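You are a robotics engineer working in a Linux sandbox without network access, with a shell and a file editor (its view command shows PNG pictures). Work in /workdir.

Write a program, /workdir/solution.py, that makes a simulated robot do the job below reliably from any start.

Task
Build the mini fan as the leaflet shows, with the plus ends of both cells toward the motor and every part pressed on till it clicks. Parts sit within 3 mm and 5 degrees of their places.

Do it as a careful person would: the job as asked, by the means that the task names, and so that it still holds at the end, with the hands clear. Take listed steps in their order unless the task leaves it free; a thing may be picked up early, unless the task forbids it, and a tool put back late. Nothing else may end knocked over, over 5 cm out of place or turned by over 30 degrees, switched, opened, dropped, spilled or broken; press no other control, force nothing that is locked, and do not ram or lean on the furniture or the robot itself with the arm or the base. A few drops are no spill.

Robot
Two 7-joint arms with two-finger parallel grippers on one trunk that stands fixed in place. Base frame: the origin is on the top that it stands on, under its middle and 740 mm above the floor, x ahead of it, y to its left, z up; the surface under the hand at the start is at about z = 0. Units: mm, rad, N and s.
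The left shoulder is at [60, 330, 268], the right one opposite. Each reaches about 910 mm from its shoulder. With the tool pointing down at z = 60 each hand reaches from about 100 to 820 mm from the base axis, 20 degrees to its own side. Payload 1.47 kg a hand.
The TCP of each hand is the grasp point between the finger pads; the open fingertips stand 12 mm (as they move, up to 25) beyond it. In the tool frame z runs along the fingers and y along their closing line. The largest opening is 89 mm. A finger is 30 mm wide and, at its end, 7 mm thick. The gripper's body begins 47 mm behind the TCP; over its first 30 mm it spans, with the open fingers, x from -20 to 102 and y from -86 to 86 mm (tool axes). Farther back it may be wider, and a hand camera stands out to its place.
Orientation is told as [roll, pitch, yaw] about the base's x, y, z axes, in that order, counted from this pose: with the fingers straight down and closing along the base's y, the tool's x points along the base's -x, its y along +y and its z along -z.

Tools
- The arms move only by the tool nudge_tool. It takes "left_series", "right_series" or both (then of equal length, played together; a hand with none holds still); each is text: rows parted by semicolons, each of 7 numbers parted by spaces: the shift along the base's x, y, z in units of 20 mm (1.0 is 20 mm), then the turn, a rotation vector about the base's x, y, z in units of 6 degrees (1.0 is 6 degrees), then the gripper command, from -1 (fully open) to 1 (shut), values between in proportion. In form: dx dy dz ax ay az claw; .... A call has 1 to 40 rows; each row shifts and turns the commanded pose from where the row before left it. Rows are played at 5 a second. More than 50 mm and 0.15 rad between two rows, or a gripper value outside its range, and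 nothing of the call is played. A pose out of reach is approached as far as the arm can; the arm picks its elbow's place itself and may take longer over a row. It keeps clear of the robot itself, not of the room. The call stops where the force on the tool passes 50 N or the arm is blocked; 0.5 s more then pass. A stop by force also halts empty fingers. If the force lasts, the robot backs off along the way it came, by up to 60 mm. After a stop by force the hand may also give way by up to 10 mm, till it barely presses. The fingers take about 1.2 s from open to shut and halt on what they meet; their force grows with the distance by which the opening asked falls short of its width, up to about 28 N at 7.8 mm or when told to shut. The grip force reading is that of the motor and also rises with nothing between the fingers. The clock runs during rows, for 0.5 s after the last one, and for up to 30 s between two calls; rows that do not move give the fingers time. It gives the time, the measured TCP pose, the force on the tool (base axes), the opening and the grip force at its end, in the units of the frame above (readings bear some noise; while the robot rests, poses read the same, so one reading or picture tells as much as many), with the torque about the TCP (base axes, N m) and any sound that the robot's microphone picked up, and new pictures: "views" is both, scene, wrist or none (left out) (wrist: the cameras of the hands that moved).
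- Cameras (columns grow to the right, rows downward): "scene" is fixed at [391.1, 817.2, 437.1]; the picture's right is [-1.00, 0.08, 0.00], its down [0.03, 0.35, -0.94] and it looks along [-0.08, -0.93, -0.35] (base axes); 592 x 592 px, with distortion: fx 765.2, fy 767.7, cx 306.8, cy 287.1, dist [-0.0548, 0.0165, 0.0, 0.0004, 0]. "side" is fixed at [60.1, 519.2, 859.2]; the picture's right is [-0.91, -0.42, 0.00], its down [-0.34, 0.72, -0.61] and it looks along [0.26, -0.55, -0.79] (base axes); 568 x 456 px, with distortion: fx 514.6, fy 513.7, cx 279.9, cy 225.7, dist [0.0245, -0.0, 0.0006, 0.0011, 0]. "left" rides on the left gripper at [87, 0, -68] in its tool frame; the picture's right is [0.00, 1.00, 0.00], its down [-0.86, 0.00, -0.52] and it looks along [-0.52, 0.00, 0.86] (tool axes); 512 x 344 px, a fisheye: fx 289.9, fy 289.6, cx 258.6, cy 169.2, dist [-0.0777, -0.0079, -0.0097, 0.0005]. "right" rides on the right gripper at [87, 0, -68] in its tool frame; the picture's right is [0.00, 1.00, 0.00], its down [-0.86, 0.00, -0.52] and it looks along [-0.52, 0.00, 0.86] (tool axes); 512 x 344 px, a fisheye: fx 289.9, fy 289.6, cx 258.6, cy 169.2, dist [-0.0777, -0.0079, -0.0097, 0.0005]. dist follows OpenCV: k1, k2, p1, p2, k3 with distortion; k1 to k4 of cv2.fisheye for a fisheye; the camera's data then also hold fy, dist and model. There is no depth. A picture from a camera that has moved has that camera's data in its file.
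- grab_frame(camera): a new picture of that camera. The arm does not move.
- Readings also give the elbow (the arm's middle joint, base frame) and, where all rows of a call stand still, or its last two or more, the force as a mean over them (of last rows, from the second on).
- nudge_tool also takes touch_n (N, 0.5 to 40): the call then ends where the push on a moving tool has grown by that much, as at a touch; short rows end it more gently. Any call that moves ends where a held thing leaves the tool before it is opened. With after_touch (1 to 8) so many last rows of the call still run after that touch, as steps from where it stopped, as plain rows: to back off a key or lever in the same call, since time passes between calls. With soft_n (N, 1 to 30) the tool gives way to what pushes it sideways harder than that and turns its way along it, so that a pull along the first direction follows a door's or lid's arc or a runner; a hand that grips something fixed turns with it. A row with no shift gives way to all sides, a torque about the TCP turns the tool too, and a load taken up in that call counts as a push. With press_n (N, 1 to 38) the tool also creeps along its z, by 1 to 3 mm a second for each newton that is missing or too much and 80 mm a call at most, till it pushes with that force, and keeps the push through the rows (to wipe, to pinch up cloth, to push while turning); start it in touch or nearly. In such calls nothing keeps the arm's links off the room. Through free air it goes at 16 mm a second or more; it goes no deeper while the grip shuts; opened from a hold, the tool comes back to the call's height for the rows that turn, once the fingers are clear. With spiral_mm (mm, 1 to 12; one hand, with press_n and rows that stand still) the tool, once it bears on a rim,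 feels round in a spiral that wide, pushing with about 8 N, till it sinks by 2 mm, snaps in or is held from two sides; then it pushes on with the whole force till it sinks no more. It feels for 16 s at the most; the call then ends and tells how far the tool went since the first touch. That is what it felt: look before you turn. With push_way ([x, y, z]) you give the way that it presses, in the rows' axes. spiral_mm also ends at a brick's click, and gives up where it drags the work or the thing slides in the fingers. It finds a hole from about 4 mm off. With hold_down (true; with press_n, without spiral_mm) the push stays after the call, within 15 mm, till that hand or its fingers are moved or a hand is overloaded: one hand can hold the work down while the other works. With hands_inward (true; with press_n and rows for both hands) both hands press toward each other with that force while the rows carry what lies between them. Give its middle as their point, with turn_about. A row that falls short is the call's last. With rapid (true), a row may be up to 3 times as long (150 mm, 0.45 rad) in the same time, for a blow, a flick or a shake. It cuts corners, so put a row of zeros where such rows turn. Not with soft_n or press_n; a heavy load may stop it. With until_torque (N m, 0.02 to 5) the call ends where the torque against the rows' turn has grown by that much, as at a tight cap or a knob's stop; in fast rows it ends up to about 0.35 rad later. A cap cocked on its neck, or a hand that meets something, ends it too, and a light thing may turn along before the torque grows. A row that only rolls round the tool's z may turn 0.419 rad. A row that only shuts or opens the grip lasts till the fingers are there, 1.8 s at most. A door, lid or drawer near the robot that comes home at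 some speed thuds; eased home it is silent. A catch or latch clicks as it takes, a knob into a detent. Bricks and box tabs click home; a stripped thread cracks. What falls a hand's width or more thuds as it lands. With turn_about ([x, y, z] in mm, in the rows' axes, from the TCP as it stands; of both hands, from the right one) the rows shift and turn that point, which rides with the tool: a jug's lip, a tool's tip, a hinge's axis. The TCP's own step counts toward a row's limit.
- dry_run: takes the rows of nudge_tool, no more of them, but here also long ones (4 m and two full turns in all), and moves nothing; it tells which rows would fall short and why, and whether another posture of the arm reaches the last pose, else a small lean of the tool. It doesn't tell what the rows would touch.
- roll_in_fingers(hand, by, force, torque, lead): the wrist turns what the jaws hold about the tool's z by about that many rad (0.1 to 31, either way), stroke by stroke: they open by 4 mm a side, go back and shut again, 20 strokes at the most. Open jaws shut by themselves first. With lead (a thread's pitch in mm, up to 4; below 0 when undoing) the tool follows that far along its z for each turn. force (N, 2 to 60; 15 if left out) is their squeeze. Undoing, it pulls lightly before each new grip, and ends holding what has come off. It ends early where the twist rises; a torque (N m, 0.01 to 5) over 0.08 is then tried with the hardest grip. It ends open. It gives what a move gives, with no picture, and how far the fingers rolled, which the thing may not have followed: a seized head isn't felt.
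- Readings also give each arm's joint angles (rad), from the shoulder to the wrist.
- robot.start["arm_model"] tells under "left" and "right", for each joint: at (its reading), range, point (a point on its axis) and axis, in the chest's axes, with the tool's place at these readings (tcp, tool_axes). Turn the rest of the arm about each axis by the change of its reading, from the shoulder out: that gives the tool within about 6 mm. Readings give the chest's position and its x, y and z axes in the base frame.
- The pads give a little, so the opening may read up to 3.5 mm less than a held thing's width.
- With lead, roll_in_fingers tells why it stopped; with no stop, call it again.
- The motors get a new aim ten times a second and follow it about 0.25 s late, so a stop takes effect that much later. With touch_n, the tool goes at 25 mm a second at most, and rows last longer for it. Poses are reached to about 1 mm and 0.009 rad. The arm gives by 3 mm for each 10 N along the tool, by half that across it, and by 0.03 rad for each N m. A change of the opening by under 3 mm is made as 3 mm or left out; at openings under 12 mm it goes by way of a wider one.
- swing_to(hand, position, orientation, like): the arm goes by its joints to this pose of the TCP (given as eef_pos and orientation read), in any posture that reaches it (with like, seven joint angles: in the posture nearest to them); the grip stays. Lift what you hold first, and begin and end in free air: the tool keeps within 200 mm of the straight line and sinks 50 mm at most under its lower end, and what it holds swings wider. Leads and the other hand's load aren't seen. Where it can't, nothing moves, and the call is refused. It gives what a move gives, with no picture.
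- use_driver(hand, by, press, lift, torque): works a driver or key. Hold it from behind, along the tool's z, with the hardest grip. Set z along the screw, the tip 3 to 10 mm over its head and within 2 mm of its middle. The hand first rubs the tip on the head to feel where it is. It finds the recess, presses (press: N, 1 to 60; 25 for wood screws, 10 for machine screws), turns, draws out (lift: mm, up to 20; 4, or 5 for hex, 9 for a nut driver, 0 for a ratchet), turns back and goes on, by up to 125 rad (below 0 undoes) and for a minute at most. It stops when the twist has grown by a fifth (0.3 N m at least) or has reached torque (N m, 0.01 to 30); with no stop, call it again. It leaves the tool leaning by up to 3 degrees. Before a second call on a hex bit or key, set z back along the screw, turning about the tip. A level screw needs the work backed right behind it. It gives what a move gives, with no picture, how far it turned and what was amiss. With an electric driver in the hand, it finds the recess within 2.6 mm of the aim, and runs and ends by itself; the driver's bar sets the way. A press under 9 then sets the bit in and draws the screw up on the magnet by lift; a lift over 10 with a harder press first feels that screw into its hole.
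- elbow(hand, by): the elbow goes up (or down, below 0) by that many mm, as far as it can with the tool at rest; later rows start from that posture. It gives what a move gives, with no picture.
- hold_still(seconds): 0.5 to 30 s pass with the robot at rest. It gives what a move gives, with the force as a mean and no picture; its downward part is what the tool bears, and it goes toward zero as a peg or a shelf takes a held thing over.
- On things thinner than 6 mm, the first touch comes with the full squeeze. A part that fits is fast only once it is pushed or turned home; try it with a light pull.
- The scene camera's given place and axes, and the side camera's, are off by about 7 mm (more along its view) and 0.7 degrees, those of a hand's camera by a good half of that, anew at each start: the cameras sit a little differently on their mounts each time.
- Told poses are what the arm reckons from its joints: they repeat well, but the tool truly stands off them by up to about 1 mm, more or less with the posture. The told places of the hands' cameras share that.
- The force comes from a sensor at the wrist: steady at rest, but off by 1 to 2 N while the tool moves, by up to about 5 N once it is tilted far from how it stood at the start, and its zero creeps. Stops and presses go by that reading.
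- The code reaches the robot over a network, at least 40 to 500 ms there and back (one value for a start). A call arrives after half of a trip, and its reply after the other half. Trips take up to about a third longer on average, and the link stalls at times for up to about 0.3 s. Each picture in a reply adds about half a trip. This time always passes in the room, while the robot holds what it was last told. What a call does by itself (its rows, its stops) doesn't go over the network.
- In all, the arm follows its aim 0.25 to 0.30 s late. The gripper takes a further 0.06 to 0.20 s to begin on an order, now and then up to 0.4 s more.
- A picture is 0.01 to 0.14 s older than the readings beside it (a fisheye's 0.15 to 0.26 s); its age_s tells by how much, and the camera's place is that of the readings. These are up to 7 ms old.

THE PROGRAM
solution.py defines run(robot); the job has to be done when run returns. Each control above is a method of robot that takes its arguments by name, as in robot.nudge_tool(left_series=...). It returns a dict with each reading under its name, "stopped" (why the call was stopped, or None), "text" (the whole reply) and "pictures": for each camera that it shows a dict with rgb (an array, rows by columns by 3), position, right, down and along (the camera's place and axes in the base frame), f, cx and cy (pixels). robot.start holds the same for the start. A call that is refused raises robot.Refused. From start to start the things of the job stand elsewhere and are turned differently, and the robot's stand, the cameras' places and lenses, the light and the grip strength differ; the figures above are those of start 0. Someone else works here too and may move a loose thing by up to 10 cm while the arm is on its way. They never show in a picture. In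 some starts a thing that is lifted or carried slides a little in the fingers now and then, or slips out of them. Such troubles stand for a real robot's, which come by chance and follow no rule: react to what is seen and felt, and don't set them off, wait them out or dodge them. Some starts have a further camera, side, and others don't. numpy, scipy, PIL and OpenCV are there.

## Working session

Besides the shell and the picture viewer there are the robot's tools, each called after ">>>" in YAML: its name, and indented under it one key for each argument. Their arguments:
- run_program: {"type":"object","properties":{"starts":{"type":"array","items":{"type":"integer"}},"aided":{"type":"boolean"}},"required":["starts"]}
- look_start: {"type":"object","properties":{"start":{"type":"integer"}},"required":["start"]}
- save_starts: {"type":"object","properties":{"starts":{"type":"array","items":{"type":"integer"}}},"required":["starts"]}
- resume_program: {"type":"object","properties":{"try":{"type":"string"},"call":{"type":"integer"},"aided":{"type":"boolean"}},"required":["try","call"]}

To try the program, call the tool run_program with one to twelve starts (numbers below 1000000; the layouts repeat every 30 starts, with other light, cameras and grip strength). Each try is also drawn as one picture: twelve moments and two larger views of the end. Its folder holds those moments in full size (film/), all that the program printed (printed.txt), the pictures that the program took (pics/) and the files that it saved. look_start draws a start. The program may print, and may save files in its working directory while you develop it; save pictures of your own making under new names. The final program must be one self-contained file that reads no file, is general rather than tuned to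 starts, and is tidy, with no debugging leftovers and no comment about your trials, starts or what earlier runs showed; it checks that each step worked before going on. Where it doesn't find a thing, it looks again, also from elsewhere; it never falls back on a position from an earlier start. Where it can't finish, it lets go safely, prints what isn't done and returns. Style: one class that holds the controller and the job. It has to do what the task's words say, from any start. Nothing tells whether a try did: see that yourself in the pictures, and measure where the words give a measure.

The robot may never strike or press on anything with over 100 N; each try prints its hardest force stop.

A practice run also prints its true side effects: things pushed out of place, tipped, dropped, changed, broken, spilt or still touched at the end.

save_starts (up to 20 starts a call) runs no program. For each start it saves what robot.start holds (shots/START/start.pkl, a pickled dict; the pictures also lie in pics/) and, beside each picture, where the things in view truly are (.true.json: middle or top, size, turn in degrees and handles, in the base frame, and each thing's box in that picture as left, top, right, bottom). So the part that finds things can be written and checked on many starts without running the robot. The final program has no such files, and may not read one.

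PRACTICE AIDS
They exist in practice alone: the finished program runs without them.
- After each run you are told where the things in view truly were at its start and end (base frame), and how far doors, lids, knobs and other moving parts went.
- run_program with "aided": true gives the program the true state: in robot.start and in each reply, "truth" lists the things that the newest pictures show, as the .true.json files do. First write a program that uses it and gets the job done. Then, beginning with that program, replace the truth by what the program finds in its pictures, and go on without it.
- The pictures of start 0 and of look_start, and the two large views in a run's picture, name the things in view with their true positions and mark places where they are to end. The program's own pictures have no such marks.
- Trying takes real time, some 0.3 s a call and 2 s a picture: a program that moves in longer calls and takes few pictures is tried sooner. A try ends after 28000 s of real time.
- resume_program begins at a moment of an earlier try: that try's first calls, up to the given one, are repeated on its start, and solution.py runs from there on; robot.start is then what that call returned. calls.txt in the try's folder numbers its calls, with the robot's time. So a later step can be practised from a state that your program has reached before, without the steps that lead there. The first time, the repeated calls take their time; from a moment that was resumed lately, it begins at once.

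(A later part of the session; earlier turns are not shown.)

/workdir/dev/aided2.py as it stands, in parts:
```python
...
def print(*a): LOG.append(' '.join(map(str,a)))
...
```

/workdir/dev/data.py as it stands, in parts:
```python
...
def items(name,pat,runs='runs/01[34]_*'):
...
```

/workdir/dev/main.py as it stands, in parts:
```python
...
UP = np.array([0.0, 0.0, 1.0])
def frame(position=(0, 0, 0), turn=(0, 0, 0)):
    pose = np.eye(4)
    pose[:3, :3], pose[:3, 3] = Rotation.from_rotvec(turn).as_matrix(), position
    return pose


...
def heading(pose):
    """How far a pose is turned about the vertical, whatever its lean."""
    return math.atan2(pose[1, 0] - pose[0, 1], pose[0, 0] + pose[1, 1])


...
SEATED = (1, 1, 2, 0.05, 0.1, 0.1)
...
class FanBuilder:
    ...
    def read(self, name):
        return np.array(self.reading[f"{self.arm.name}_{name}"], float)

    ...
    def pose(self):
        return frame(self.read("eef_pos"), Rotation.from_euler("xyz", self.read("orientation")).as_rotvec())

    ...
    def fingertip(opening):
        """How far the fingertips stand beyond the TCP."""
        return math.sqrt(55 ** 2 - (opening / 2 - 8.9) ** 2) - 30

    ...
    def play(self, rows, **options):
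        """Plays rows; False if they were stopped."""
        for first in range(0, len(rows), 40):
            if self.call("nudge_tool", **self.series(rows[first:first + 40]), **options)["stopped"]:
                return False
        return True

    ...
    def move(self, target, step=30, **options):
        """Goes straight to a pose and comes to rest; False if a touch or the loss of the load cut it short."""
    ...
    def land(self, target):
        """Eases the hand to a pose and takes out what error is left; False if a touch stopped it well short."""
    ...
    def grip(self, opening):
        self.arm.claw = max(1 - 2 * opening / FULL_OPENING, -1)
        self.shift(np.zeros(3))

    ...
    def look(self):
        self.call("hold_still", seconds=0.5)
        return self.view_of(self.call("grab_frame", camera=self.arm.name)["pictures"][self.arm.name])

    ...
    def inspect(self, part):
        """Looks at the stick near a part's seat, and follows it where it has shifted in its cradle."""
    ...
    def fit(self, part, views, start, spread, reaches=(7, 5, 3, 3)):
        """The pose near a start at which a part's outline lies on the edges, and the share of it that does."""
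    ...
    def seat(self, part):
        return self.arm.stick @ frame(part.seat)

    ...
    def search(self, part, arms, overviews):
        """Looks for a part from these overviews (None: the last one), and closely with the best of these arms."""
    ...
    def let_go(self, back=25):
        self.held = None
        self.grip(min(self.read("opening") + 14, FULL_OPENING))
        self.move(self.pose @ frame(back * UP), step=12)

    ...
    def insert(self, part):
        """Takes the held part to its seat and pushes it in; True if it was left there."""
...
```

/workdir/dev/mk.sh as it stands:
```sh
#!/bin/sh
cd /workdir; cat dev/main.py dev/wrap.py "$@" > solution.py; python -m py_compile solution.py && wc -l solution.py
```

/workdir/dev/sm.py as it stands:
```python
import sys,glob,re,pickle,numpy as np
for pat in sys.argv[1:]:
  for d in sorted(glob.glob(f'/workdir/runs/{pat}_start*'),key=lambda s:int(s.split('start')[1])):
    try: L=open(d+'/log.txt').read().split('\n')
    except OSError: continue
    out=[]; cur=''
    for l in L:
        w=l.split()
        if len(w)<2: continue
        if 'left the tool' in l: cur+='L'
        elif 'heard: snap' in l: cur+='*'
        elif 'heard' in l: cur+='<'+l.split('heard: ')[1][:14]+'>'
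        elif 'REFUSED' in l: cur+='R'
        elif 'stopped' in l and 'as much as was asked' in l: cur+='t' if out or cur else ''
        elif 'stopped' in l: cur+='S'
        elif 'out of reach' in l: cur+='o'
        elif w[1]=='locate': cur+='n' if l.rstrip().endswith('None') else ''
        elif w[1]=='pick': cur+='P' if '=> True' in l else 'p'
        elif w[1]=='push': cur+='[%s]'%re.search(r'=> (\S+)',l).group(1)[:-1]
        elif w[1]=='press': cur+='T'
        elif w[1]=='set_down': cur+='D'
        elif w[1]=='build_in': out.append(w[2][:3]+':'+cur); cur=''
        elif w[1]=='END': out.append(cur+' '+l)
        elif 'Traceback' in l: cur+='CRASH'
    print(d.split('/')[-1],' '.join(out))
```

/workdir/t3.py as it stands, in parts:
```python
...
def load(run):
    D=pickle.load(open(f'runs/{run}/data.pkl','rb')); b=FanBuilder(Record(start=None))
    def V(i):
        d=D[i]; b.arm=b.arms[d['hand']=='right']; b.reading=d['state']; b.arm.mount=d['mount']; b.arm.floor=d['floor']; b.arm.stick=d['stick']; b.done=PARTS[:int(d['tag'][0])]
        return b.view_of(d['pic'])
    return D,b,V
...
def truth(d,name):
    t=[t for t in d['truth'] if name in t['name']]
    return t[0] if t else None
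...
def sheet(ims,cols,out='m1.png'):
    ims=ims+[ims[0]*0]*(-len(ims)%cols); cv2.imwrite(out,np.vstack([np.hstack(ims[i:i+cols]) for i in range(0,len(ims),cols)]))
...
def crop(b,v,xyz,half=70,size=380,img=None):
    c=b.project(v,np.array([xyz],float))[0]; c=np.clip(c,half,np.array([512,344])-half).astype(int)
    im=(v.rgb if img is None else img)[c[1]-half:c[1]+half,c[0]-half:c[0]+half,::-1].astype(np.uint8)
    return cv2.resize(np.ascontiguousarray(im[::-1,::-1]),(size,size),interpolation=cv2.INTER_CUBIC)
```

```bash
cd /workdir; python dev/sm.py 031; grep -v "swing\|calibrate\|adjust [0-9]* => .*\]$" runs/031_start64/log.txt | cut -c1-330 | head -90
```

```text
031_start42 mot:P*[0.8] dis:P*[-1.2] pro:P*[-0.0] cag:P*[-0.3] fir:PLP*[-0.4] sec:P*[-0.6] cov:P*[0.2]  606.1 END done 7
031_start60 mot:P*[-0.0] dis:P*[-2.2] pro:P*[0.2] cag:P*[-0.0] fir:P*[-0.5] sec:P[3.5]*[0.4]T cov:P*[-0.0]  508.7 END done 7
031_start61 mot:P*[-0.2] dis:P*[-0.3] pro:P*[-0.2] cag:P*[-0.2] fir:P*[-0.5] sec:P*[-1.1] cov:P*[0.1]  573.8 END done 7
031_start62 mot:P*[-0.3] dis:P*[-1.0] pro:P*[-0.3] cag:P*[-0.5] fir:P*[0.4] sec:P[3.8]*[-0.4]T cov:P*[0.0]  616.5 END done 7
031_start64 mot:P*[-0.3] PLP*[-0.3]P[1.3]P[1.4]P[1.6]P[1.2]P[1.2]P[1.3]PtD 608.1 END done 1
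031_start65 mot:P*[-0.6] dis:P*[-3.1] pro:P*[-0.6] cag:P*[-0.0] fir:P*[-0.6] sec:P*[-0.7] cov:P*[-0.1]  615.8 END done 7
031_start66 mot:P*[-0.4] dis:P*[-3.5] pro:P*[-0.3] cag:P*[-0.1] fir:P*[-0.4] sec:P[3.3]*[-0.1]T cov:P*[0.1]  506.5 END done 7
031_start68 mot:P*[-0.0] dis:P*[-1.5] pro:P*[-0.0] cag:P*[0.1] fir:P*[-1.6] sec:P*[0.1] cov:P*[0.1]  497.4 END done 7
031_start69 mot:P*[-0.4] dis:nP*[-0.5] pro:P*[-0.2] cag:P*[-0.2] fir:PLP*[0.6] sec:P[4.6]*[0.2]T cov:P*[0.2]  531.3 END done 7
031_start70 mot:P*[-0.2] dis:P*[0.0] pro:P*[0.1] cag:P*[0.0] fir:nP*[0.0] sec:P*[0.5] cov:P*[-0.2]  562.8 END done 7
031_start75 mot:P*[-0.0] dis:P*[-0.6] pro:P*[0.0] cag:P*[-0.1] fir:P[4.3]*[0.1]T sec:P*[-1.0] cov:P*[-0.1]  488.1 END done 7
031_start84 mot:P*[-0.3] dis:P*[-0.1] pro:P*[-0.3] cag:P*[-0.1] fir:P*[-0.6] sec:P[3.7]*[0.1]T cov:P*[-0.3]  517.2 END done 7
0.0 MODE ('glare', 'right')
12.6    pic 0 0_overview [([230.0, -195.0, 42.0], -90.0, 0, 25.0)]
12.6 sight_stick view => P(304.5,26.0,25.0|0.0,0.0,-90.4) 
32.1 feel_board [375.0, 65.0] => None 25.34
66.0    pic 7 0_overview [([230.0, -195.0, 42.0], -90.0, 0, 25.0)]
66.0 sight_stick view => P(306.5,28.0,25.0|0.0,0.0,-90.0) 
85.2 feel_board [376.0, -12.0] => None 25.04
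108.7 sight motor view => [blob[230.0, -194.0]20x15,blob[296.0, -86.0]22x14] 
119.9    pic 14 0_overview [([230.0, -195.0, 42.0], -90.0, 0, 25.0)]
126.2    pic 15 0_inspect [([230.0, -195.0, 42.0], -90.0, 0, 25.0)]
130.9    pic 16 0_survey [([230.0, -195.0, 42.0], -90.0, 0, 25.0)]
130.9 sight motor view => [blob[230.0, -195.0]19x15,blob[262.0, 124.0]13x9,blob[306.0, -14.0]24x21,blob[306.0, -56.0]16x11,blob[306.0, 36.0]27x20,blob[295.0, -100.0]13x12] 
134.8    pic 17 0_survey [([230.0, -195.0, 42.0], -90.0, 0, 25.0)]
134.8 match motor [view,view] blob[230.0, -195.0]19x15 => [P(229.3,-196.1,25.3|0.0,-0.0,-90.6),0.60] 
134.8 locate motor [view,view] blob[230.0, -195.0]19x15 => [motor,P(229.3,-196.1,25.3|0.0,-0.0,-90.6)] 
134.8 sits motor P(229.3,-196.1,25.3|0.0,-0.0,-90.6) => False 
140.5    pic 18 0_pick [([230.0, -195.0, 42.0], -90.0, 0, 25.0)]
140.5 fit motor [view] P(229.3,-196.1,25.3|0.0,-0.0,-90.6) [3,3,0.05,0.00,0.00,0.10] => [P(229.5,-196.0,25.3|-0.0,-0.0,-90.1),0.65] 
143.3    pic 19 0_pick [([229.0, -195.0, 42.0], -90.0, 0, 25.0)]
143.3 fit motor [view] P(229.5,-196.0,25.3|-0.2,-0.0,-90.5) [3.0, 3.0, 0.05, 0.0, 0.0, 0.0] => [P(228.7,-196.0,25.3|-0.2,-0.0,-90.5),0.61] 
143.3 fit motor [view] P(228.7,-196.0,25.3|-0.2,-0.0,-90.5) [3,0.50,3,0.00,0.15,0.00] => [P(228.6,-195.5,24.0|-0.2,-3.1,-90.5),0.79] 
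143.3 pick motor P(229.3,-196.1,25.3|0.0,-0.0,-90.6) => True P(0.0,0.7,-41.8|0.0,-0.0,180.0) P(229.5,-196.0,67.1|0.2,0.0,89.5) w14.8 True
148.5    pic 20 0_check_hold [([302.0, -87.0, 77.0], -90.0, 1, 60.0)]
148.5 fit motor [view] P(301.1,-87.6,58.9|0.3,-3.2,-90.1) [3,0.50,3,0.00,0.15,0.00] [24,16,10,7,5,3] => [P(301.2,-87.9,59.3|0.3,-3.4,-90.1),0.73] 
148.5 check_hold  => None P(0.0,0.7,-41.8|0.0,-0.0,180.0) P(301.7,-88.1,102.0|-0.3,0.1,89.9) w14.8 True
163.1    !! nudge_tool heard: snap
164.8 push motor P(302.4,-87.4,70.1|0.0,-0.0,90.0) 22 => -0.30 12.9:0 11.8:0 9.9:0 7.5:-0 5.2:-0 3.0:-0 1.0:1 1.0:4(0.3,-0.2|-1,1|-0.04,0.07) 0.9:5(0.2,-0.1|0,-0|-0.06,0.04) 0.9:7(0.2,-0.1|-1,1|-0.10,0.02) 0.8:11(0.3,-0.2|-2,3|0.06,0.08) 0.8:12(0.2,-0.1|-0,1|-0.03,0.07) 0.7:14(0.2,-0.2|-1,2|0.00,0.06) -0.3:14(-0.3,0.0|0,1|-0.04,
167.7 insert motor => True 
174.6    pic 21 0_inspect [([302.0, -86.0, 45.0], -90.0, 0, 28.0)]
174.6 fit motor [view] P(301.2,-86.6,28.3|0.0,0.0,-90.0) [1,1,2,0.05,0.10,0.10] => [P(301.2,-86.9,27.3|0.1,-0.0,-89.8),0.49] 
174.6 sits motor P(301.2,-86.9,27.3|0.1,-0.0,-89.8) => True 
174.6 build_in motor => None 
174.6 sight dish view => [blob[235.0, -268.0]60x57] 
179.7    pic 22 1_survey [([235.0, -270.0, 31.0], -90.0, 0, 25.0)]
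179.7 sight dish view => [blob[235.0, -270.0]57x57] 
183.4    pic 23 1_survey [([235.0, -270.0, 31.0], -90.0, 0, 25.0)]
183.4 match dish [view,view] blob[235.0, -270.0]57x57 => [P(234.2,-271.1,25.3|0.0,-0.0,-90.1),0.83] 
183.4 locate dish [view,view] blob[235.0, -270.0]57x57 => [dish,P(234.2,-271.1,25.3|0.0,-0.0,-90.1)] 
183.4 sits dish P(234.2,-271.1,25.3|0.0,-0.0,-90.1) => False 
189.3    pic 24 1_pick [([235.0, -270.0, 31.0], -90.0, 0, 25.0)]
189.3 fit dish [view] P(234.2,-271.1,25.3|0.0,-0.0,-90.1) [3,3,0.05,0.00,0.00,0.10] => [P(234.1,-271.4,25.3|0.0,-0.1,-90.0),0.74] 
192.6    pic 25 1_pick [([234.0, -270.0, 31.0], -90.0, 0, 25.0)]
192.6 fit dish [view] P(234.1,-271.4,25.3|0.0,-0.1,-90.0) [3,3,0.05,0.00,0.00,0.10] => [P(233.2,-270.8,25.3|0.0,-0.1,-89.8),0.72] 
192.6 fit dish [view] P(233.2,-270.8,25.3|0.0,-0.1,-89.8) [3,2,3,0.04,0.15,0.15] => [P(233.2,-270.3,24.5|-0.4,-0.5,-89.5),0.69] 
192.6 pick dish P(234.2,-271.1,25.3|0.0,-0.0,-90.1) => True P(-0.1,0.8,-24.5|0.1,0.2,-179.7) P(234.1,-270.6,49.8|0.1,0.3,89.9) w58.0 True
194.7    !! nudge_tool stopped in row 4 (left hand): the held thing left the tool; the commanded pose is now the measured one
196.1 insert dish => False 
205.3    pic 26 1_overview [([236.0, -261.0, 31.0], -82.0, 0, 25.0)]
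205.3 sight dish view => [blob[236.0, -259.0]59x58] 
209.6    pic 27 1_survey [([236.0, -261.0, 31.0], -82.0, 0, 25.0)]
209.6 sight dish view => [blob[236.0, -262.0]58x58] 
212.6    pic 28 1_survey [([236.0, -261.0, 31.0], -82.0, 0, 25.0)]
212.6 match dish [view,view] blob[236.0, -262.0]58x58 => [P(235.6,-262.4,25.3|-0.0,-0.0,-81.9),0.82] 
212.6 match dish~58 [view,view] blob[236.0, -262.0]58x58 => [P(235.4,-262.2,19.9|-2.4,-1.0,-171.7),0.79] 
212.6 locate dish [view,view] blob[236.0, -262.0]58x58 => [dish,P(235.6,-262.4,25.3|-0.0,-0.0,-81.9)] 
212.6 sits dish P(235.6,-262.4,25.3|-0.0,-0.0,-81.9) => False 
218.8    pic 29 1_pick [([236.0, -261.0, 31.0], -82.0, 0, 25.0)]
218.8 fit dish [view] P(235.6,-262.4,25.3|-0.0,-0.0,-81.9) [3,3,0.05,0.00,0.00,0.10] => [P(235.6,-262.5,25.3|0.0,-0.0,-81.7),0.81] 
222.1    pic 30 1_pick [([235.0, -262.0, 31.0], -82.0, 0, 25.0)]
222.1 fit dish [view] P(235.6,-262.5,25.3|0.0,-0.0,-81.7) [3,3,0.05,0.00,0.00,0.10] => [P(234.1,-262.7,25.3|-0.0,-0.1,-81.9),0.77] 
222.1 fit dish [view] P(234.1,-262.7,25.3|-0.0,-0.1,-81.9) [3,2,3,0.04,0.15,0.15] => [P(234.1,-262.2,24.7|-0.3,-0.2,-81.4),0.73] 
222.1 pick dish P(235.6,-262.4,25.3|-0.0,-0.0,-81.9) => True P(-0.0,1.1,-24.1|0.1,0.1,-180.0) P(235.3,-262.4,49.4|0.1,0.2,98.1) w58.0 True
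227.9    pic 31 1_check_hold [([303.0, -86.0, 77.0], -90.0, 0, 71.0)]
227.9 fit dish [view] P(301.6,-87.1,70.9|-0.1,-0.2,-89.3) [3,2,3,0.04,0.15,0.15] [24,16,10,7,5,3] => [P(301.6,-87.1,70.5|0.4,0.8,-89.7),0.68] 
227.9 check_hold  => None P(-0.0,1.1,-24.1|0.1,0.1,-180.0) P(302.7,-87.4,95.6|-0.1,0.2,90.2) w58.0 True
244.9    !! nudge_tool heard: snap
246.6 push dish P(302.4,-86.5,65.4|0.1,0.1,90.0) 22 => -0.32 12.8:-0 10.9:1 10.6:4(0.0,0.1|-1,1|-0.06,0.04) 10.4:4(-0.1,0.1|-0,-0|-0.08,0.02) 9.4:5(0.1,-0.2|-0,0|-0.12,0.04) 8.6:5(0.0,0.0|0,-0|-0.06,0.05) 7.6:5(0.1,-0.2|0,0|-0.11,0.05) 6.4:5(0.2,-0.1|-0,-0|-0.10,0.00) 5.3:5(0.0,-0.1|0,-0|-0.09,0.02) 4.2:6(0.3,-0.2|0,0|-0.12,0.07
249.5 insert dish => True 
255.9    pic 32 1_inspect [([302.0, -86.0, 47.0], -98.0, 0, 41.0)]
255.9 fit dish [view] P(301.1,-87.0,41.3|0.0,0.0,-90.3) [1,1,2,0.05,0.10,0.10] => [P(301.2,-87.5,41.2|0.5,0.8,-98.4),0.70] 
255.9 sits dish P(301.2,-87.5,41.2|0.5,0.8,-98.4) => False 
262.2    pic 33 1_overview [([302.0, -86.0, 47.0], -98.0, 0, 41.0)]
262.2 sight dish view => [blob[308.0, -93.0]62x59] 
266.3    pic 34 1_survey [([302.0, -86.0, 47.0], -98.0, 0, 41.0)]
266.3 sight dish view => [blob[302.0, -82.0]65x63] 
269.3    pic 35 1_survey [([302.0, -86.0, 47.0], -98.0, 0, 41.0)]
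269.3 match dish [view,view] blob[302.0, -82.0]65x63 => [P(301.3,-87.3,40.5|0.1,0.9,-98.6),0.65] 
269.3 match dish~58 [view,view] blob[302.0, -82.0]65x63 => [P(301.4,-87.4,36.6|-0.3,0.5,-98.3),0.50] 
269.3 locate dish [view,view] blob[302.0, -82.0]65x63 => [dish,P(301.3,-87.3,40.5|0.1,0.9,-98.6)] 
269.3 sits dish P(301.3,-87.3,40.5|0.1,0.9,-98.6) => False 
276.5    pic 36 1_pick [([302.0, -86.0, 47.0], -98.0, 0, 41.0)]
276.5 fit dish [view] P(301.3,-87.3,40.5|0.1,0.9,-98.6) [3,2,3,0.04,0.15,0.15] => [P(301.7,-86.9,40.2|0.3,1.0,-98.7),0.54] 
279.8    pic 37 1_pick [([301.0, -86.0, 47.0], -99.0, 0, 41.0)]
279.8 fit dish [view] P(301.7,-86.9,40.2|0.3,1.0,-98.7) [3,2,3,0.04,0.15,0.15] => [P(300.8,-86.9,40.3|0.3,0.8,-99.1),0.53] 
279.8 fit dish [view] P(300.8,-86.9,40.3|0.3,0.8,-99.1) [3,2,3,0.04,0.15,0.15] => [P(300.8,-86.9,40.3|0.3,0.8,-99.2),0.53] 
279.8 pick dish P(301.3,-87.3,40.5|0.1,0.9,-98.6) => True P(-0.0,0.6,-24.6|0.1,-0.0,179.4) P(301.3,-87.3,64.9|-0.1,-0.8,81.5) w58.0 True
284.2    pic 38 1_check_hold [([302.0, -86.0, 79.0], -90.0, 4, 71.0)]
284.2 fit dish [view] P(301.5,-87.4,71.7|0.1,0.1,-90.6) [3,2,3,0.04,0.15,0.15] [24,16,10,7,5,3] => [P(301.4,-87.0,71.8|-0.2,-2.2,-90.2),0.52] 
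284.2 check_hold  => None P(0.3,0.7,-24.4|-0.2,-2.4,179.8) P(302.1,-87.4,96.3|0.0,-0.1,90.0) w58.0 True
297.9 push dish P(301.8,-88.3,65.8|-0.2,-2.4,89.8) 22 => 1.35 12.5:0 10.3:1 8.0:0 7.0:0 5.8:3(0.1,0.1|-0,-0|0.01,0.07) 5.0:4(0.0,-0.6|1,-1|0.01,0.00) 4.9:4(-0.1,-0.6|0,-2|0.00,-0.03) 3.8:4(-0.2,-0.8|0,-1|-0.02,0.02) 3.3:4(0.0,-1.4|0,-2|-0.06,0.01) 2.2:4(-0.2,-1.9|0,-1|-0.11,0.01) 1.3:6(-0.3,-2.3|-1,-2|-0.04,-0.01) 1.3:0
```

View /workdir/runs/031_start64/film.png

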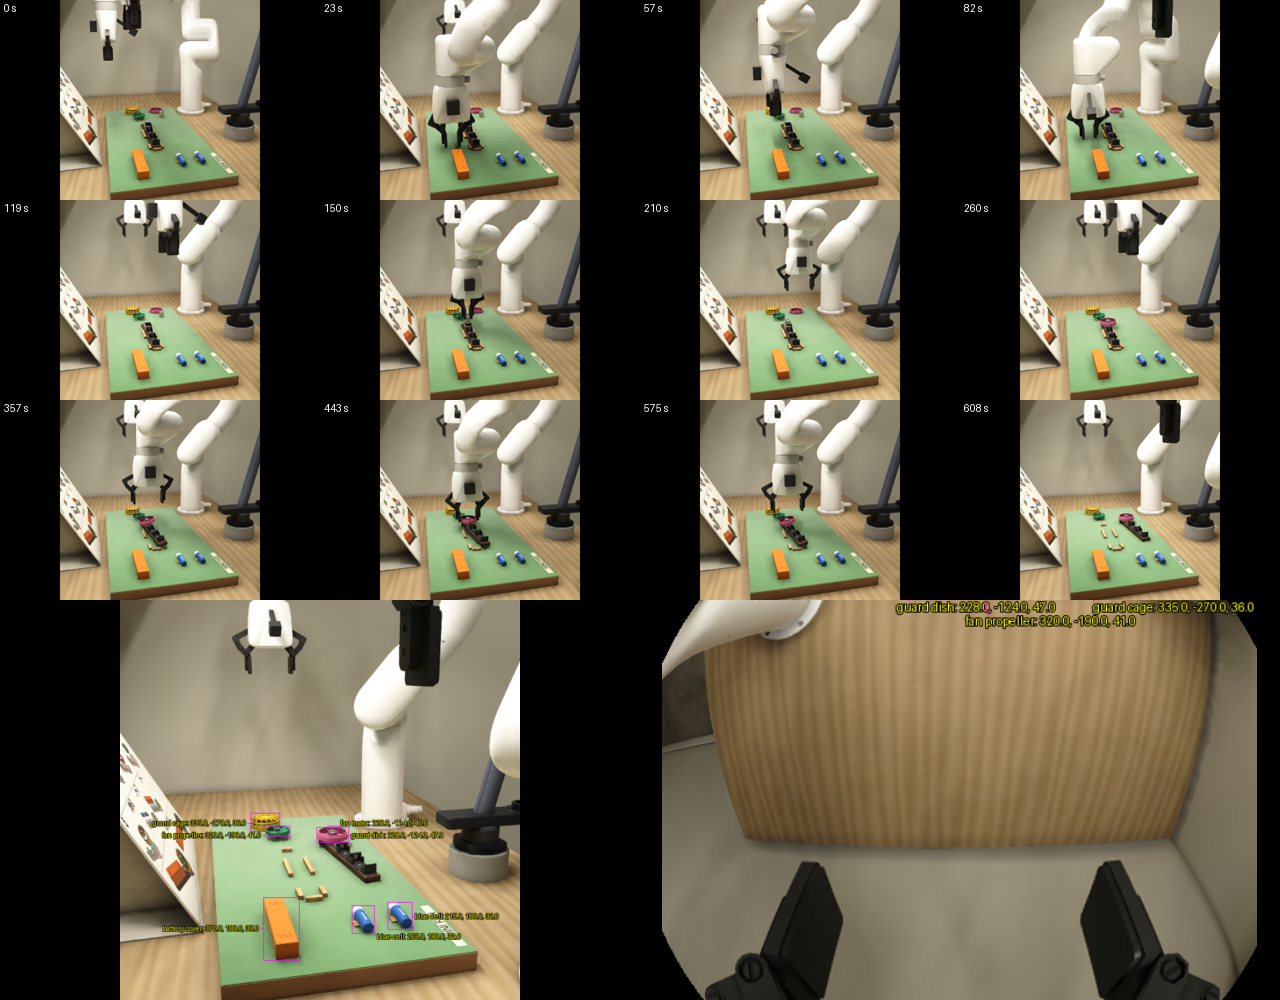

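```bash
cd /workdir && grep "push dish" runs/031_start64/log.txt | head -2; grep -h "push dish" runs/031_start66/log.txt runs/031_start65/log.txt runs/031_start60/log.txt | cut -c1-1500; python - <<'E'
from t3 import *
D,b,V=load('031_start64')
ims=[]
for k in (21,30,31,32,34,35):
    v=V(k); t=truth(D[k],'dish' if k!=21 else 'motor'); ims.append(crop(b,v,t['centre'],half=90 if k not in (30,31) else 130,size=400)); print(k,t)
sheet(ims,3)
E
grep -h "sits dish" runs/02[5-9]*/log.txt runs/031*/log.txt | grep True | sed 's/.*,\(-*[0-9.]*\)) => True/\1/' | sort -n | tr '\n' ' '
```

```text
246.6 push dish P(302.4,-86.5,65.4|0.1,0.1,90.0) 22 => -0.32 12.8:-0 10.9:1 10.6:4(0.0,0.1|-1,1|-0.06,0.04) 10.4:4(-0.1,0.1|-0,-0|-0.08,0.02) 9.4:5(0.1,-0.2|-0,0|-0.12,0.04) 8.6:5(0.0,0.0|0,-0|-0.06,0.05) 7.6:5(0.1,-0.2|0,0|-0.11,0.05) 6.4:5(0.2,-0.1|-0,-0|-0.10,0.00) 5.3:5(0.0,-0.1|0,-0|-0.09,0.02) 4.2:6(0.3,-0.2|0,0|-0.12,0.07) 2.3:5(0.1,0.0|0,-0|-0.09,0.04) 2.0:7(0.1,0.0|-1,0|-0.02,-0.01) 1.9:11(0.1,-0.1|-2,3|0.01,0.05) 1.8:12(0.1,-0.1|-1,1|-0.01,0.04) 1.8:15(0.1,-0.2|-2,1|-0.01,0.03) 1.7:16(0.0,-0.3|-1,2|-0.06,0.08) 1.4:17(-0.1,-0.3|-0,0|-0.08,0.01) -0.3:18(-0.2,-0.6|-0,0|-0.07,0.08) -0.2:1
297.9 push dish P(301.8,-88.3,65.8|-0.2,-2.4,89.8) 22 => 1.35 12.5:0 10.3:1 8.0:0 7.0:0 5.8:3(0.1,0.1|-0,-0|0.01,0.07) 5.0:4(0.0,-0.6|1,-1|0.01,0.00) 4.9:4(-0.1,-0.6|0,-2|0.00,-0.03) 3.8:4(-0.2,-0.8|0,-1|-0.02,0.02) 3.3:4(0.0,-1.4|0,-2|-0.06,0.01) 2.2:4(-0.2,-1.9|0,-1|-0.11,0.01) 1.3:6(-0.3,-2.3|-1,-2|-0.04,-0.01) 1.3:0
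222.3 push dish P(352.5,-37.6,64.8|-0.2,1.0,97.8) 22 => -3.59 12.0:-0 10.7:-0 10.0:3(0.8,-0.2|-1,1|0.00,0.05) 7.1:0 6.0:0 4.9:0 4.0:0 2.7:-0 1.6:0 1.7:0 1.2:1 1.0:4(0.2,0.2|-1,1|0.09,0.00) 1.0:6(0.1,0.2|0,0|0.07,-0.02) 1.0:7(0.0,0.3|1,-1|0.08,-0.02) 0.9:11(0.1,0.3|-2,1|0.05,0.04) 0.8:12(0.2,0.3|-0,0|0.02,0.02) 0.8:14(0.2,0.3|-1,1|0.03,0.02) -0.2:15(0.1,-0.1|-1,-0|0.04,0.06) -1.5:15(0.2,-0.2|0,0|0.04,0.00) -2.5:16(0.2,-0.1|-2,1|0.01,-0.01) -3.6:17(0.0,0.1|-2,2|0.05,-0.02) -3.4:2(0.0,0.1|0,0|-0.09,0.03)
269.9 push dish P(352.8,-87.1,64.9|-0.1,-0.4,90.2) 22 => -3.14 12.3:0 10.3:1 8.0:0 5.7:0 4.9:0 2.9:0 1.4:1 1.3:3(0.1,-0.2|0,1|-0.02,-0.02) 1.3:4(0.1,-0.2|0,-0|-0.02,-0.01) 1.2:6(0.1,-0.2|0,0|-0.01,0.02) 1.2:9(0.1,-0.2|-0,1|-0.01,0.04) 1.1:11(0.2,-0.3|-1,2|-0.01,0.04) 1.1:14(0.2,-0.4|-2,2|0.01,0.04) 0.9:15(0.2,-0.5|-1,1|-0.03,0.05) -0.0:16(0.2,-0.5|0,0|-0.07,0.02) -0.8:16(0.1,-0.7|0,0|-0.05,0.04) -3.1:16(-0.2,-0.4|0,0|-0.03,0.04) -3.0:2(-0.1,-0.2|0,1|-0.12,-0.04)
209.3 push dish P(301.6,-35.5,67.5|-0.8,1.9,-90.6) 22 => -2.26 12.5:-0 10.0:0 9.3:3(-0.1,0.3|-0,-1|-0.05,-0.01) 8.3:2(0.1,0.1|1,-0|-0.03,-0.02) 6.3:0 5.3:-0 4.3:-0 2.8:0 1.8:-0 1.4:0 0.7:2(0.7,0.3|0,0|0.00,0.01) 0.5:2(-0.2,-0.1|1,0|0.04,-0.03) 0.2:5(-0.0,0.1|-0,-0|0.02,-0.10) 0.1:7(0.1,0.1|-0,0|0.00,-0.08) 0.1:9(0.1,0.1|0,0|0.00,-0.09) -0.2:14(0.4,0.3|-1,-1|-0.05,-0.02) -0.5:15(0.4,0.2|-1,0|-0.03,-0.02) -2.3:15(0.3,-0.2|0,-0|-0.01,-0.03) -2.1:1
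21 {'name': 'fan motor', 'centre': [302.0, -86.0, 45.0], 'size': [20.0, 15.0, 34.0], 'yaw': -90.0, 'tilt': 0, 'foot_top_z': [28.0, 63.0]}
30 {'name': 'guard dish', 'centre': [235.0, -262.0, 31.0], 'size': [58.0, 58.0, 12.0], 'yaw': -82.0, 'tilt': 0, 'foot_top_z': [25.0, 37.0]}
31 {'name': 'guard dish', 'centre': [303.0, -86.0, 77.0], 'size': [58.0, 58.0, 12.0], 'yaw': -90.0, 'tilt': 0, 'foot_top_z': [71.0, 83.0]}
32 {'name': 'guard dish', 'centre': [302.0, -86.0, 47.0], 'size': [58.0, 58.0, 12.0], 'yaw': -98.0, 'tilt': 0, 'foot_top_z': [41.0, 53.0]}
34 {'name': 'guard dish', 'centre': [302.0, -86.0, 47.0], 'size': [58.0, 58.0, 12.0], 'yaw': -98.0, 'tilt': 0, 'foot_top_z': [41.0, 53.0]}
35 {'name': 'guard dish', 'centre': [302.0, -86.0, 47.0], 'size': [58.0, 58.0, 12.0], 'yaw': -98.0, 'tilt': 0, 'foot_top_z': [41.0, 53.0]}
-92.1  -91.9  -91.5  -91.4  -91.1  -91.1  -90.8  -90.7  -90.6  -90.6  -90.6  -90.5  -90.5  -90.4  -90.3  -90.2  -90.2  -90.2  -90.1  -89.9  -89.9  -89.8  -89.8  -89.8  -89.7  -89.6  -89.6  -89.4  -89.3  -89.2  -89.1  -89.0  -88.8  -88.8  
```

View /workdir/m1.png

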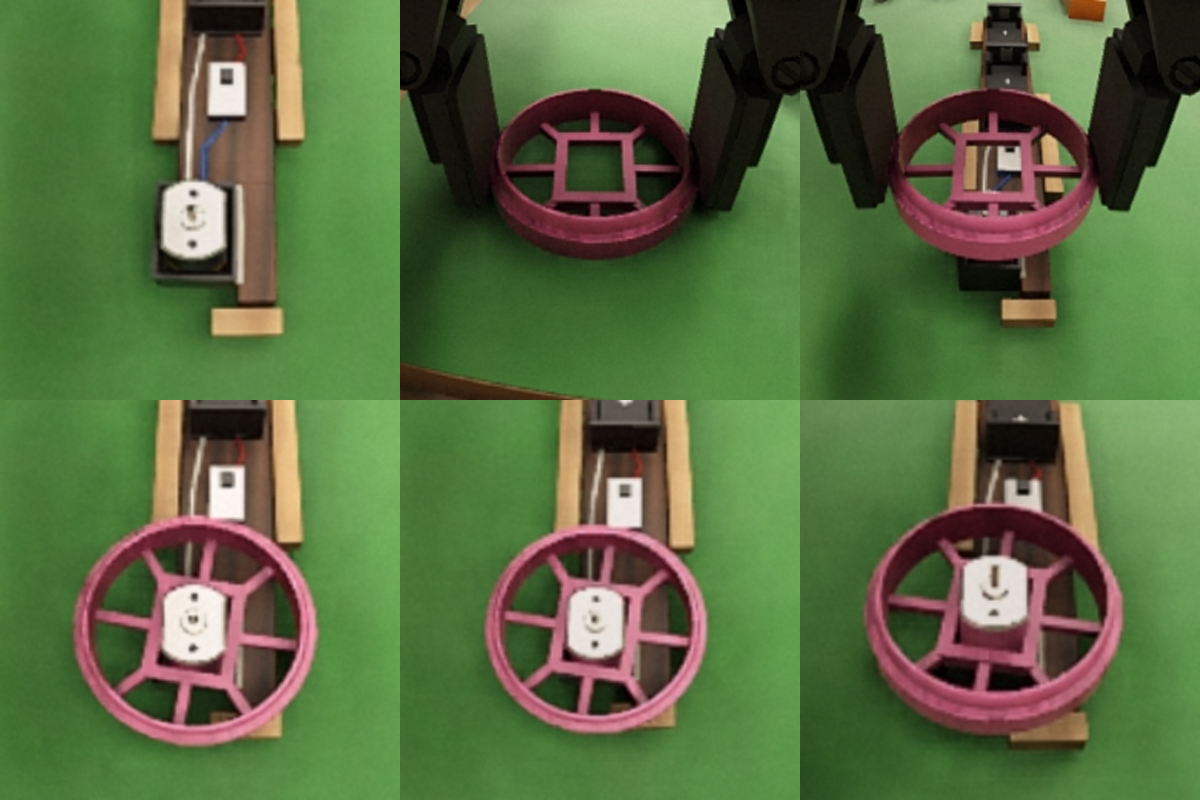

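```bash
cd /workdir && awk '$2>222 && $2<262 || $3>222 && $3<262' runs/031_start64/calls.txt | cut -c1-110 | head -60; head -3 runs/031_start64/calls.txt | cut -c1-150; python - <<'E'
from t3 import *
D,b,V=load('031_start64')
for k in (13,32):
    d=D[k]; print(d['hand'],d['mount'].tolist(),d['floor'],d['stick'].round(5).tolist())
E
```

```text
173 222.1 s hold_still
174 222.2 s grab_frame
175 224.1 s nudge_tool
176 226.8 s nudge_tool
177 227.9 s hold_still
178 228.0 s grab_frame
179 229.7 s nudge_tool
180 230.6 s nudge_tool
181 231.4 s nudge_tool
182 232.2 s nudge_tool
183 233.1 s nudge_tool
184 233.9 s nudge_tool
185 234.8 s nudge_tool
186 235.6 s nudge_tool
187 236.4 s nudge_tool
188 237.3 s nudge_tool
189 238.1 s nudge_tool
190 239.0 s nudge_tool
191 239.8 s nudge_tool
192 240.6 s nudge_tool
193 241.5 s nudge_tool
194 242.3 s nudge_tool
195 243.2 s nudge_tool
196 244.0 s nudge_tool
197 244.9 s nudge_tool
198 245.7 s nudge_tool
199 246.6 s nudge_tool
200 247.8 s nudge_tool
201 249.5 s nudge_tool
202 250.9 s nudge_tool
203 252.2 s nudge_tool
204 253.4 s nudge_tool
205 254.8 s nudge_tool
206 255.9 s hold_still
207 256.1 s grab_frame
208 257.6 s nudge_tool
209 260.3 s swing_to
210 261.1 s nudge_tool
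1 1.2 s nudge_tool
2 3.6 s swing_to
3 5.0 s nudge_tool
right [0.6609105833564088, -0.48573461534285184, 6.923838602704063, -0.0007942637906697188, 0.001954326406418836, 0.002756744731014834] 25.039319433435523 [[0.0003, 1.0, 0.0, 310.56439], [-1.0, 0.0003, 0.0, 28.93271], [0.0, 0.0, 1.0, 25.03932], [0.0, 0.0, 0.0, 1.0]]
left [1.4298468831527684, -1.0221178508124715, 0.8170143559890893, -0.010559657841607223, 0.003083419621864803, -0.009542238087039653] 25.33931943343552 [[0.00083, 1.0, 0.0, 309.09294], [-1.0, 0.00083, 0.0, 28.91752], [0.0, 0.0, 1.0, 25.33932], [0.0, 0.0, 0.0, 1.0]]
```

```bash
cd /workdir && cat > dev/x_state.py <<'E'

def STATE(b):
    l, r = b.arms
    r.mount=np.array([0.6609105833564088, -0.48573461534285184, 6.923838602704063, -0.0007942637906697188, 0.001954326406418836, 0.002756744731014834]); r.floor=25.04; r.stick=frame([310.564,28.933,25.04],(-math.pi/2+0.0003)*UP); r.parked=True
    l.mount=np.array([1.4298468831527684, -1.0221178508124715, 0.8170143559890893, -0.010559657841607223, 0.003083419621864803, -0.009542238087039653]); l.floor=25.34; l.stick=frame([309.093,28.9175,25.34],(-math.pi/2+0.00083)*UP)
    b.arm=l; b.done=[MOTOR]; b.board[120:480,240:780]=1
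def TR(b):
    b.look(); return [(t['name'][-5:],t['centre'],t['yaw'],t['tilt']) for t in _PICS[-1]['truth'] if any(n in t['name'] for n in ('dish','motor','stick'))]
E
cat > dev/x_t.py <<'E'
def TEST(b):
    STATE(b); b.sounds=['snap']
    v=b.inspect(DISH); pose,share=b.fit(DISH,[v],b.seat(DISH),SEATED); b.near_views=[v]
    hand=frame(pose[:3,3],(heading(pose)+math.pi)*UP) @ frame((DISH.tips+b.fingertip(58))*UP)
    b.grip(78); b.move(frame(40*UP)@hand); b.land(hand); b.grip(0); print(TR(b), b.read('opening'))
    for i in range(12):
        b.play([np.r_[0,0,0,0,0,math.radians(1.0)]]+[np.zeros(6)])
        print(i, round(math.degrees(heading(b.pose)),1), b.read('contact_force'), b.read('ft_torque'), TR(b) if i%2 else '', b.sounds)
    b.let_go(); print(TR(b)); v=b.inspect(DISH); print(TR(b))
E
dev/mk.sh dev/x_state.py dev/x_t.py
```

```text
1123 solution.py
```

>>> resume_program:
  try: "runs/031_start64"
  call: 207
  aided: true

```text
start 64: the program ran to its end; ended at 302 s after 47 calls; force stops 0; side effects: none; picture: runs/032_start64/film.png
truly, at the start (base frame, mm): fan motor middle [230.0, -195.0, 42.0], turned -90.0 degrees; guard dish middle [235.0, -270.0, 31.0], turned -90.0 degrees; fan propeller middle [320.0, -190.0, 41.0], turned -90.0 degrees; guard cage middle [335.0, -270.0, 36.0], turned -90.0 degrees; blue cell middle [215.0, 180.0, 32.0], turned -90.0 degrees; blue cell middle [265.0, 180.0, 32.0], turned -90.0 degrees; battery cover middle [370.0, 180.0, 35.0], turned -90.0 degrees; mini fan leaflet middle [568.0, -94.0, 133.0], turned -87.0 degrees; fan stick middle [308.0, -5.0, 38.0], turned -90.0 degrees; mini fan board middle [300.0, -25.0, 21.0], turned -90.0 degrees
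truly, at the end (base frame, mm): fan motor middle [302.0, -86.0, 45.0], turned -90.0 degrees; guard dish middle [302.0, -86.0, 47.0], turned -98.0 degrees; fan propeller middle [320.0, -190.0, 41.0], turned -90.0 degrees; guard cage middle [335.0, -270.0, 36.0], turned -90.0 degrees; blue cell middle [215.0, 180.0, 32.0], turned -90.0 degrees; blue cell middle [265.0, 180.0, 32.0], turned -90.0 degrees; battery cover middle [370.0, 180.0, 35.0], turned -90.0 degrees; fan stick middle [307.0, -4.0, 38.0], turned -90.0 degrees; mini fan board middle [300.0, -25.0, 21.0], turned -90.0 degrees; mini fan leaflet middle [568.0, -94.0, 133.0], turned -87.0 degrees
[('motor', [302.0, -86.0, 45.0], -91.0, 0), (' dish', [302.0, -86.0, 47.0], -99.0, 0), ('stick', [307.0, -4.0, 38.0], -90.0, 0)] 58.0
0 82.3 [ 1.2  0.5 -0.2] [-0.05  0.08 -0.12]  ['snap']
1 82.5 [2.9 0.2 0.2] [-0.05 -0.06 -0.49] [('motor', [302.0, -86.0, 45.0], -90.0, 0), (' dish', [302.0, -86.0, 47.0], -98.0, 0), ('stick', [307.0, -4.0, 38.0], -90.0, 0)] ['snap']
2 83.5 [ 3.  -0.1  0.3] [-0.08 -0.06 -0.56]  ['snap']
3 84.8 [ 2.6 -0.1  0.9] [-0.09 -0.07 -0.53] [('motor', [303.0, -86.0, 45.0], -90.0, 0), (' dish', [303.0, -86.0, 47.0], -98.0, 0), ('stick', [307.0, -4.0, 38.0], -90.0, 0)] ['snap']
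4 85.5 [ 3.1 -1.5  0. ] [-0.09 -0.08 -0.53]  ['snap']
5 87.0 [ 2.3 -0.9  0.7] [-0.19 -0.06 -0.43] [('motor', [302.0, -86.0, 45.0], -90.0, 0), (' dish', [302.0, -86.0, 47.0], -98.0, 0), ('stick', [307.0, -4.0, 38.0], -90.0, 0)] ['snap']
6 87.7 [ 2.4 -1.1  1.4] [-0.11  0.01 -0.43]  ['snap']
7 89.2 [2.3 0.  0.3] [-0.12 -0.04 -0.31] [('motor', [302.0, -86.0, 45.0], -90.0, 0), (' dish', [302.0, -86.0, 47.0], -98.0, 0), ('stick', [307.0, -4.0, 38.0], -90.0, 0)] ['snap']
8 89.9 [ 3.3 -0.5 -0.4] [-0.1  -0.06 -0.32]  ['snap']
9 90.9 [ 2.8 -0.5  1. ] [-0.11 -0.07 -0.31] [('motor', [302.0, -86.0, 45.0], -90.0, 0), (' dish', [302.0, -86.0, 47.0], -98.0, 0), ('stick', [307.0, -4.0, 38.0], -90.0, 0)] ['snap']
10 91.7 [3.2 0.2 1.5] [-0.06 -0.06 -0.38]  ['snap']
11 92.7 [3.4 0.6 1.3] [-0.03 -0.06 -0.47] [('motor', [302.0, -86.0, 45.0], -90.0, 1), (' dish', [302.0, -86.0, 47.0], -98.0, 1), ('stick', [307.0, -4.0, 38.0], -90.0, 1)] ['snap']
[('motor', [302.0, -86.0, 45.0], -90.0, 0), (' dish', [302.0, -86.0, 47.0], -98.0, 0), ('stick', [307.0, -4.0, 38.0], -90.0, 0)]
[('motor', [302.0, -86.0, 45.0], -90.0, 0), (' dish', [302.0, -86.0, 47.0], -98.0, 0), ('stick', [307.0, -4.0, 38.0], -90.0, 0)]
```

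```bash
cd /workdir && cat > t9.py <<'E'
import glob,re,pickle,numpy as np,collections
N=collections.Counter()
for f in sorted(glob.glob('runs/0[23]*/log.txt')):
    last=None
    for l in open(f):
        m=re.search(r' pick (\S+).*=> True (P\([^)]*\))',l)
        if m: last=(m[1],m[2]); N[m[1]]+=1
        m=re.search(r'check_hold  => None (P\([^)]*\))',l)
        if m and last and m[1]!=last[1]:
            a,b=(np.array(re.findall(r'-?\d+\.\d',x),float) for x in (last[1],m[1])); d=b-a; d[3:]=(d[3:]+180)%360-180
            if np.abs(d[:3]).max()>1.2 or np.abs(d[3:]).max()>3: print(f[5:17],l.split()[0],last[0],d.round(1))
            last=(last[0],m[1])
print(N)
T=collections.defaultdict(list)
for f in sorted(glob.glob('runs/0[23]*/data.pkl')):
    D=pickle.load(open(f,'rb'))
    if D and D[-1]['tag'].startswith('6') and D[-1]['truth']:
        for d in D[::-1]:
            if d['tag']=='3_inspect':
                for t in d['truth']:
                    if t['centre'][2]>43 and any(k in t['name'] for k in ('motor','dish','prop','cage')): T[t['name']].append(t['tilt'])
                break
for k,v in T.items(): print(k,collections.Counter(v))
E
python t9.py
```

```text
020_start8/l 415.2 first [-0.7  0.1  1.3  0.   1.8  0. ]
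020_start8/l 595.7 cover [-0.7 -0.3 -3.5  0.   0.   0. ]
020_start9/l 398.7 first [-0.4  0.1  1.2  0.   1.5  0. ]
022_start13/ 835.6 propeller [ 0.7 -0.2  2.7 -0.3 -1.4  0. ]
022_start13/ 2184.4 propeller [ 1.7  0.2  6.2 -0.1 -2.3  0.1]
022_start21/ 619.8 first [-0.3  0.2  1.2  0.   1.8  0. ]
024_start18/ 212.9 motor [-1.7 -0.5 -0.2  0.   0.3  0. ]
025_start20/ 276.5 motor [-1.4  0.4 -0.8  0.  -3.6  0. ]
025_start23/ 253.2 motor [-2.1  0.2  1.   0.   0.2  0. ]
025_start27/ 251.2 motor [-2.4  0.8 -1.1  0.  11.3  0. ]
025_start27/ 266.9 motor [-0.1  0.7  1.6 -0.1 -8.9  0. ]
025_start28/ 258.9 motor [ 0.6  1.   0.   0.1 -3.6  0. ]
025_start29/ 278.0 motor [-2.5 -0.4  0.4  0.  -2.7  0. ]
026_start21/ 423.4 first [-0.7  0.2  1.7  0.   1.5  0. ]
026_start24/ 250.8 motor [-2.8  0.1  1.   0.  -2.   0. ]
026_start24/ 394.1 second [-2.6  0.3  1.5  0.  -1.1  0. ]
026_start5/l 248.5 motor [-0.4 -1.2 -0.1 -0.1 -3.1  0. ]
026_start8/l 326.7 first [-0.7 -0.2  1.4  0.   1.4  0. ]
026_start9/l 346.2 first [-0.6 -0.1  1.6  0.   1.7  0. ]
027_start31/ 327.9 propeller [-2.8  0.4  0.  -5.4 -2.7 -0.5]
027_start31/ 402.2 cage [ 1.3  0.4 -1.4 -0.3 -0.8  0. ]
027_start33/ 565.2 cage [ 1.2  0.3 -1.7  0.1 -0.6  0. ]
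027_start34/ 377.3 propeller [-1.5 -0.3  0.3 -0.4 -3.2  0. ]
027_start36/ 381.6 propeller [-0.8  0.   0.  -0.4 -3.3  0. ]
027_start45/ 449.8 cage [ 0.   0.3  1.6 -0.1 -1.1  0. ]
027_start45/ 700.4 second [-0.5 -0.4 -1.3  0.  -0.2  0.1]
027_start45/ 990.0 cover [ 0.6 -0.4  3.1  0.  -4.9 -0.1]
027_start45/ 1026.5 cover [-0.2 -0.1 -1.5  0.1  2.7 -0.1]
027_start45/ 1092.4 cover [ 0.1  0.  -2.5  0.   3.9  0.1]
027_start45/ 1144.4 cover [ 0.6  0.1  2.9  0.  -4.2  0. ]
027_start45/ 1175.4 cover [-0.6 -0.3 -2.1  0.   3.1 -0.1]
027_start45/ 1193.5 cover [-0.1  0.   1.6  0.  -2.3  0. ]
027_start45/ 1203.0 cover [ 0.2  0.  -2.9  0.   3.8  0. ]
027_start45/ 1287.9 cover [ 0.2 -0.3  2.8  0.  -4.5 -0.1]
027_start51/ 431.9 propeller [-1.3 -0.4 -0.3  1.8  1.3  0. ]
027_start55/ 524.4 cage [ 1.2  0.  -1.9 -0.5  0.   0. ]
027_start56/ 155.1 motor [-2.   0.1 -2.3  0.  13.2  0. ]
027_start56/ 294.3 motor [-3.   0.6 -0.9  0.   0.4  0. ]
027_start59/ 500.3 first [-0.5 -0.3  1.6  0.   1.   0. ]
028_start52/ 176.4 dish [ 0.2  0.2 -0.9  0.7 -1.1 -5.5]
031_start66/ 199.0 dish [ 0.6  0.   0.9 -0.1  0.9 -7.5]
Counter({'motor': 130, 'propeller': 118, 'first': 114, 'dish': 89, 'second': 89, 'cover': 78, 'cage': 72, 'motor~18': 29, 'cover~26': 10, 'cover~19': 4, 'propeller~46': 3, 'dish~58': 1, 'cage~59': 1})
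fan motor Counter({0: 47})
guard dish Counter({0: 47})
fan propeller Counter({0: 47})
guard cage Counter({0: 47})
```

```bash
cd /workdir && python - <<'E'
import glob,pickle,collections,json
T=collections.defaultdict(list)
for f in sorted(glob.glob('runs/0[23]*/data.pkl')):
    D=pickle.load(open(f,'rb'))
    if D and int(D[-1]['tag'][0])>=4 and D[-1]['truth']:
        for d in D[::-1]:
            if d['tag']=='3_inspect':
                for t in d['truth']:
                    if t['centre'][2]>43 and any(k in t['name'] for k in ('motor','dish','prop','cage')): T[t['name']].append(int(t['yaw']))
                break
for k,v in T.items(): print(k,sorted(v))
print(open('shots/60/pics/000_side.true.json').read()[:1500])
E
python - <<'E'
import sys; sys.path.insert(0,'/workdir')
import os; os.chdir('/workdir')
from t3 import *
D,b,V=load('031_start70')
ims=[]
for k,d in enumerate(D):
    if d['tag'] in('2_survey','3_survey','3_inspect','2_inspect'):
        v=V(k); t=truth(d,'prop' if d['tag'][0]=='2' else 'cage'); ims.append(crop(b,v,t['centre'],half=75,size=400))
sheet(ims,3)
E
```

```text
fan motor [-91, -91, -91, -91, -91, -91, -91, -91, -91, -90, -90, -90, -90, -90, -90, -90, -90, -90, -90, -90, -90, -90, -90, -90, -90, -90, -90, -90, -90, -90, -90, -90, -90, -90, -90, -90, -90, -90, -90, -90, -90, -90, -90, -90, -90, -89, -89, -89, -89, -89, -89, 90]
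guard dish [-92, -91, -91, -91, -91, -91, -91, -91, -91, -91, -91, -90, -90, -90, -90, -90, -90, -90, -90, -90, -90, -90, -90, -90, -90, -90, -90, -90, -90, -90, -90, -90, -90, -90, -90, -90, -90, -90, -90, -90, -90, -90, -90, -90, -90, -90, -90, -90, -90, -89, -89, -89]
fan propeller [-143, -138, -127, -120, -118, -114, -102, -101, -99, -98, -91, -91, -91, -90, -90, -90, -90, -90, -90, -90, -90, -90, -90, -90, -90, -90, -90, -90, -90, -90, -90, -90, -90, -90, -90, -90, -90, -90, -90, -90, -90, -89, -89, -89, -89, -82, -74, -72, -58, -14, 148, 155]
guard cage [-139, -129, -107, -93, -92, -91, -91, -91, -91, -91, -90, -90, -90, -90, -90, -90, -90, -90, -90, -90, -90, -90, -90, -90, -90, -90, -90, -90, -90, -90, -90, -90, -90, -90, -90, -90, -90, -90, -90, -90, -90, -90, -90, -89, -89, -89, -88, -87, -87, -87, -79, -73]
{"time_s": 0.0, "things": [{"name": "fan motor", "centre": [230.0, -145.0, 42.0], "size": [20.0, 15.0, 34.0], "yaw": -90.0, "tilt": 0, "foot_top_z": [25.0, 59.0], "box": [270, 323, 282, 342]}, {"name": "guard dish", "centre": [235.0, -220.0, 31.0], "size": [58.0, 58.0, 12.0], "yaw": -90.0, "tilt": 0, "foot_top_z": [25.0, 37.0], "box": [252, 361, 292, 400]}, {"name": "fan propeller", "centre": [320.0, -140.0, 41.0], "size": [46.0, 46.0, 11.0], "yaw": -90.0, "tilt": 0, "foot_top_z": [35.0, 46.0], "box": [319, 322, 349, 350]}, {"name": "guard cage", "centre": [335.0, -220.0, 36.0], "size": [59.0, 59.0, 22.0], "yaw": -90.0, "tilt": 0, "foot_top_z": [25.0, 47.0], "box": [320, 365, 363, 410]}, {"name": "blue cell", "centre": [215.0, 230.0, 32.0], "size": [50.0, 14.0, 14.0], "yaw": -90.0, "tilt": 2, "foot_top_z": [25.0, 39.0], "box": [290, 164, 299, 185]}, {"name": "blue cell", "centre": [265.0, 230.0, 32.0], "size": [50.0, 14.0, 14.0], "yaw": -90.0, "tilt": 2, "foot_top_z":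 [25.0, 39.0], "box": [314, 166, 323, 187]}, {"name": "battery cover", "centre": [370.0, 230.0, 35.0], "size": [118.0, 26.0, 20.0], "yaw": -90.0, "tilt": 0, "foot_top_z": [25.0, 45.0], "box": [363, 157, 379, 205]}, {"name": "mini fan leaflet", "centre": [580.0, -24.0, 133.0], "size": [420.0, 193.0, 265.0], "yaw": -90.0, "tilt": 0, "foot_top_z": [0.0, 265.0], "box": [427, 104, 574, 439]}, {"name": "fan stick", "centre": [307.0, 45.0, 38.0], "size": [200.0, 31.0, 26.0], "yaw": -90.0, "tilt": 0, "foot_top_z": [25.0,
```

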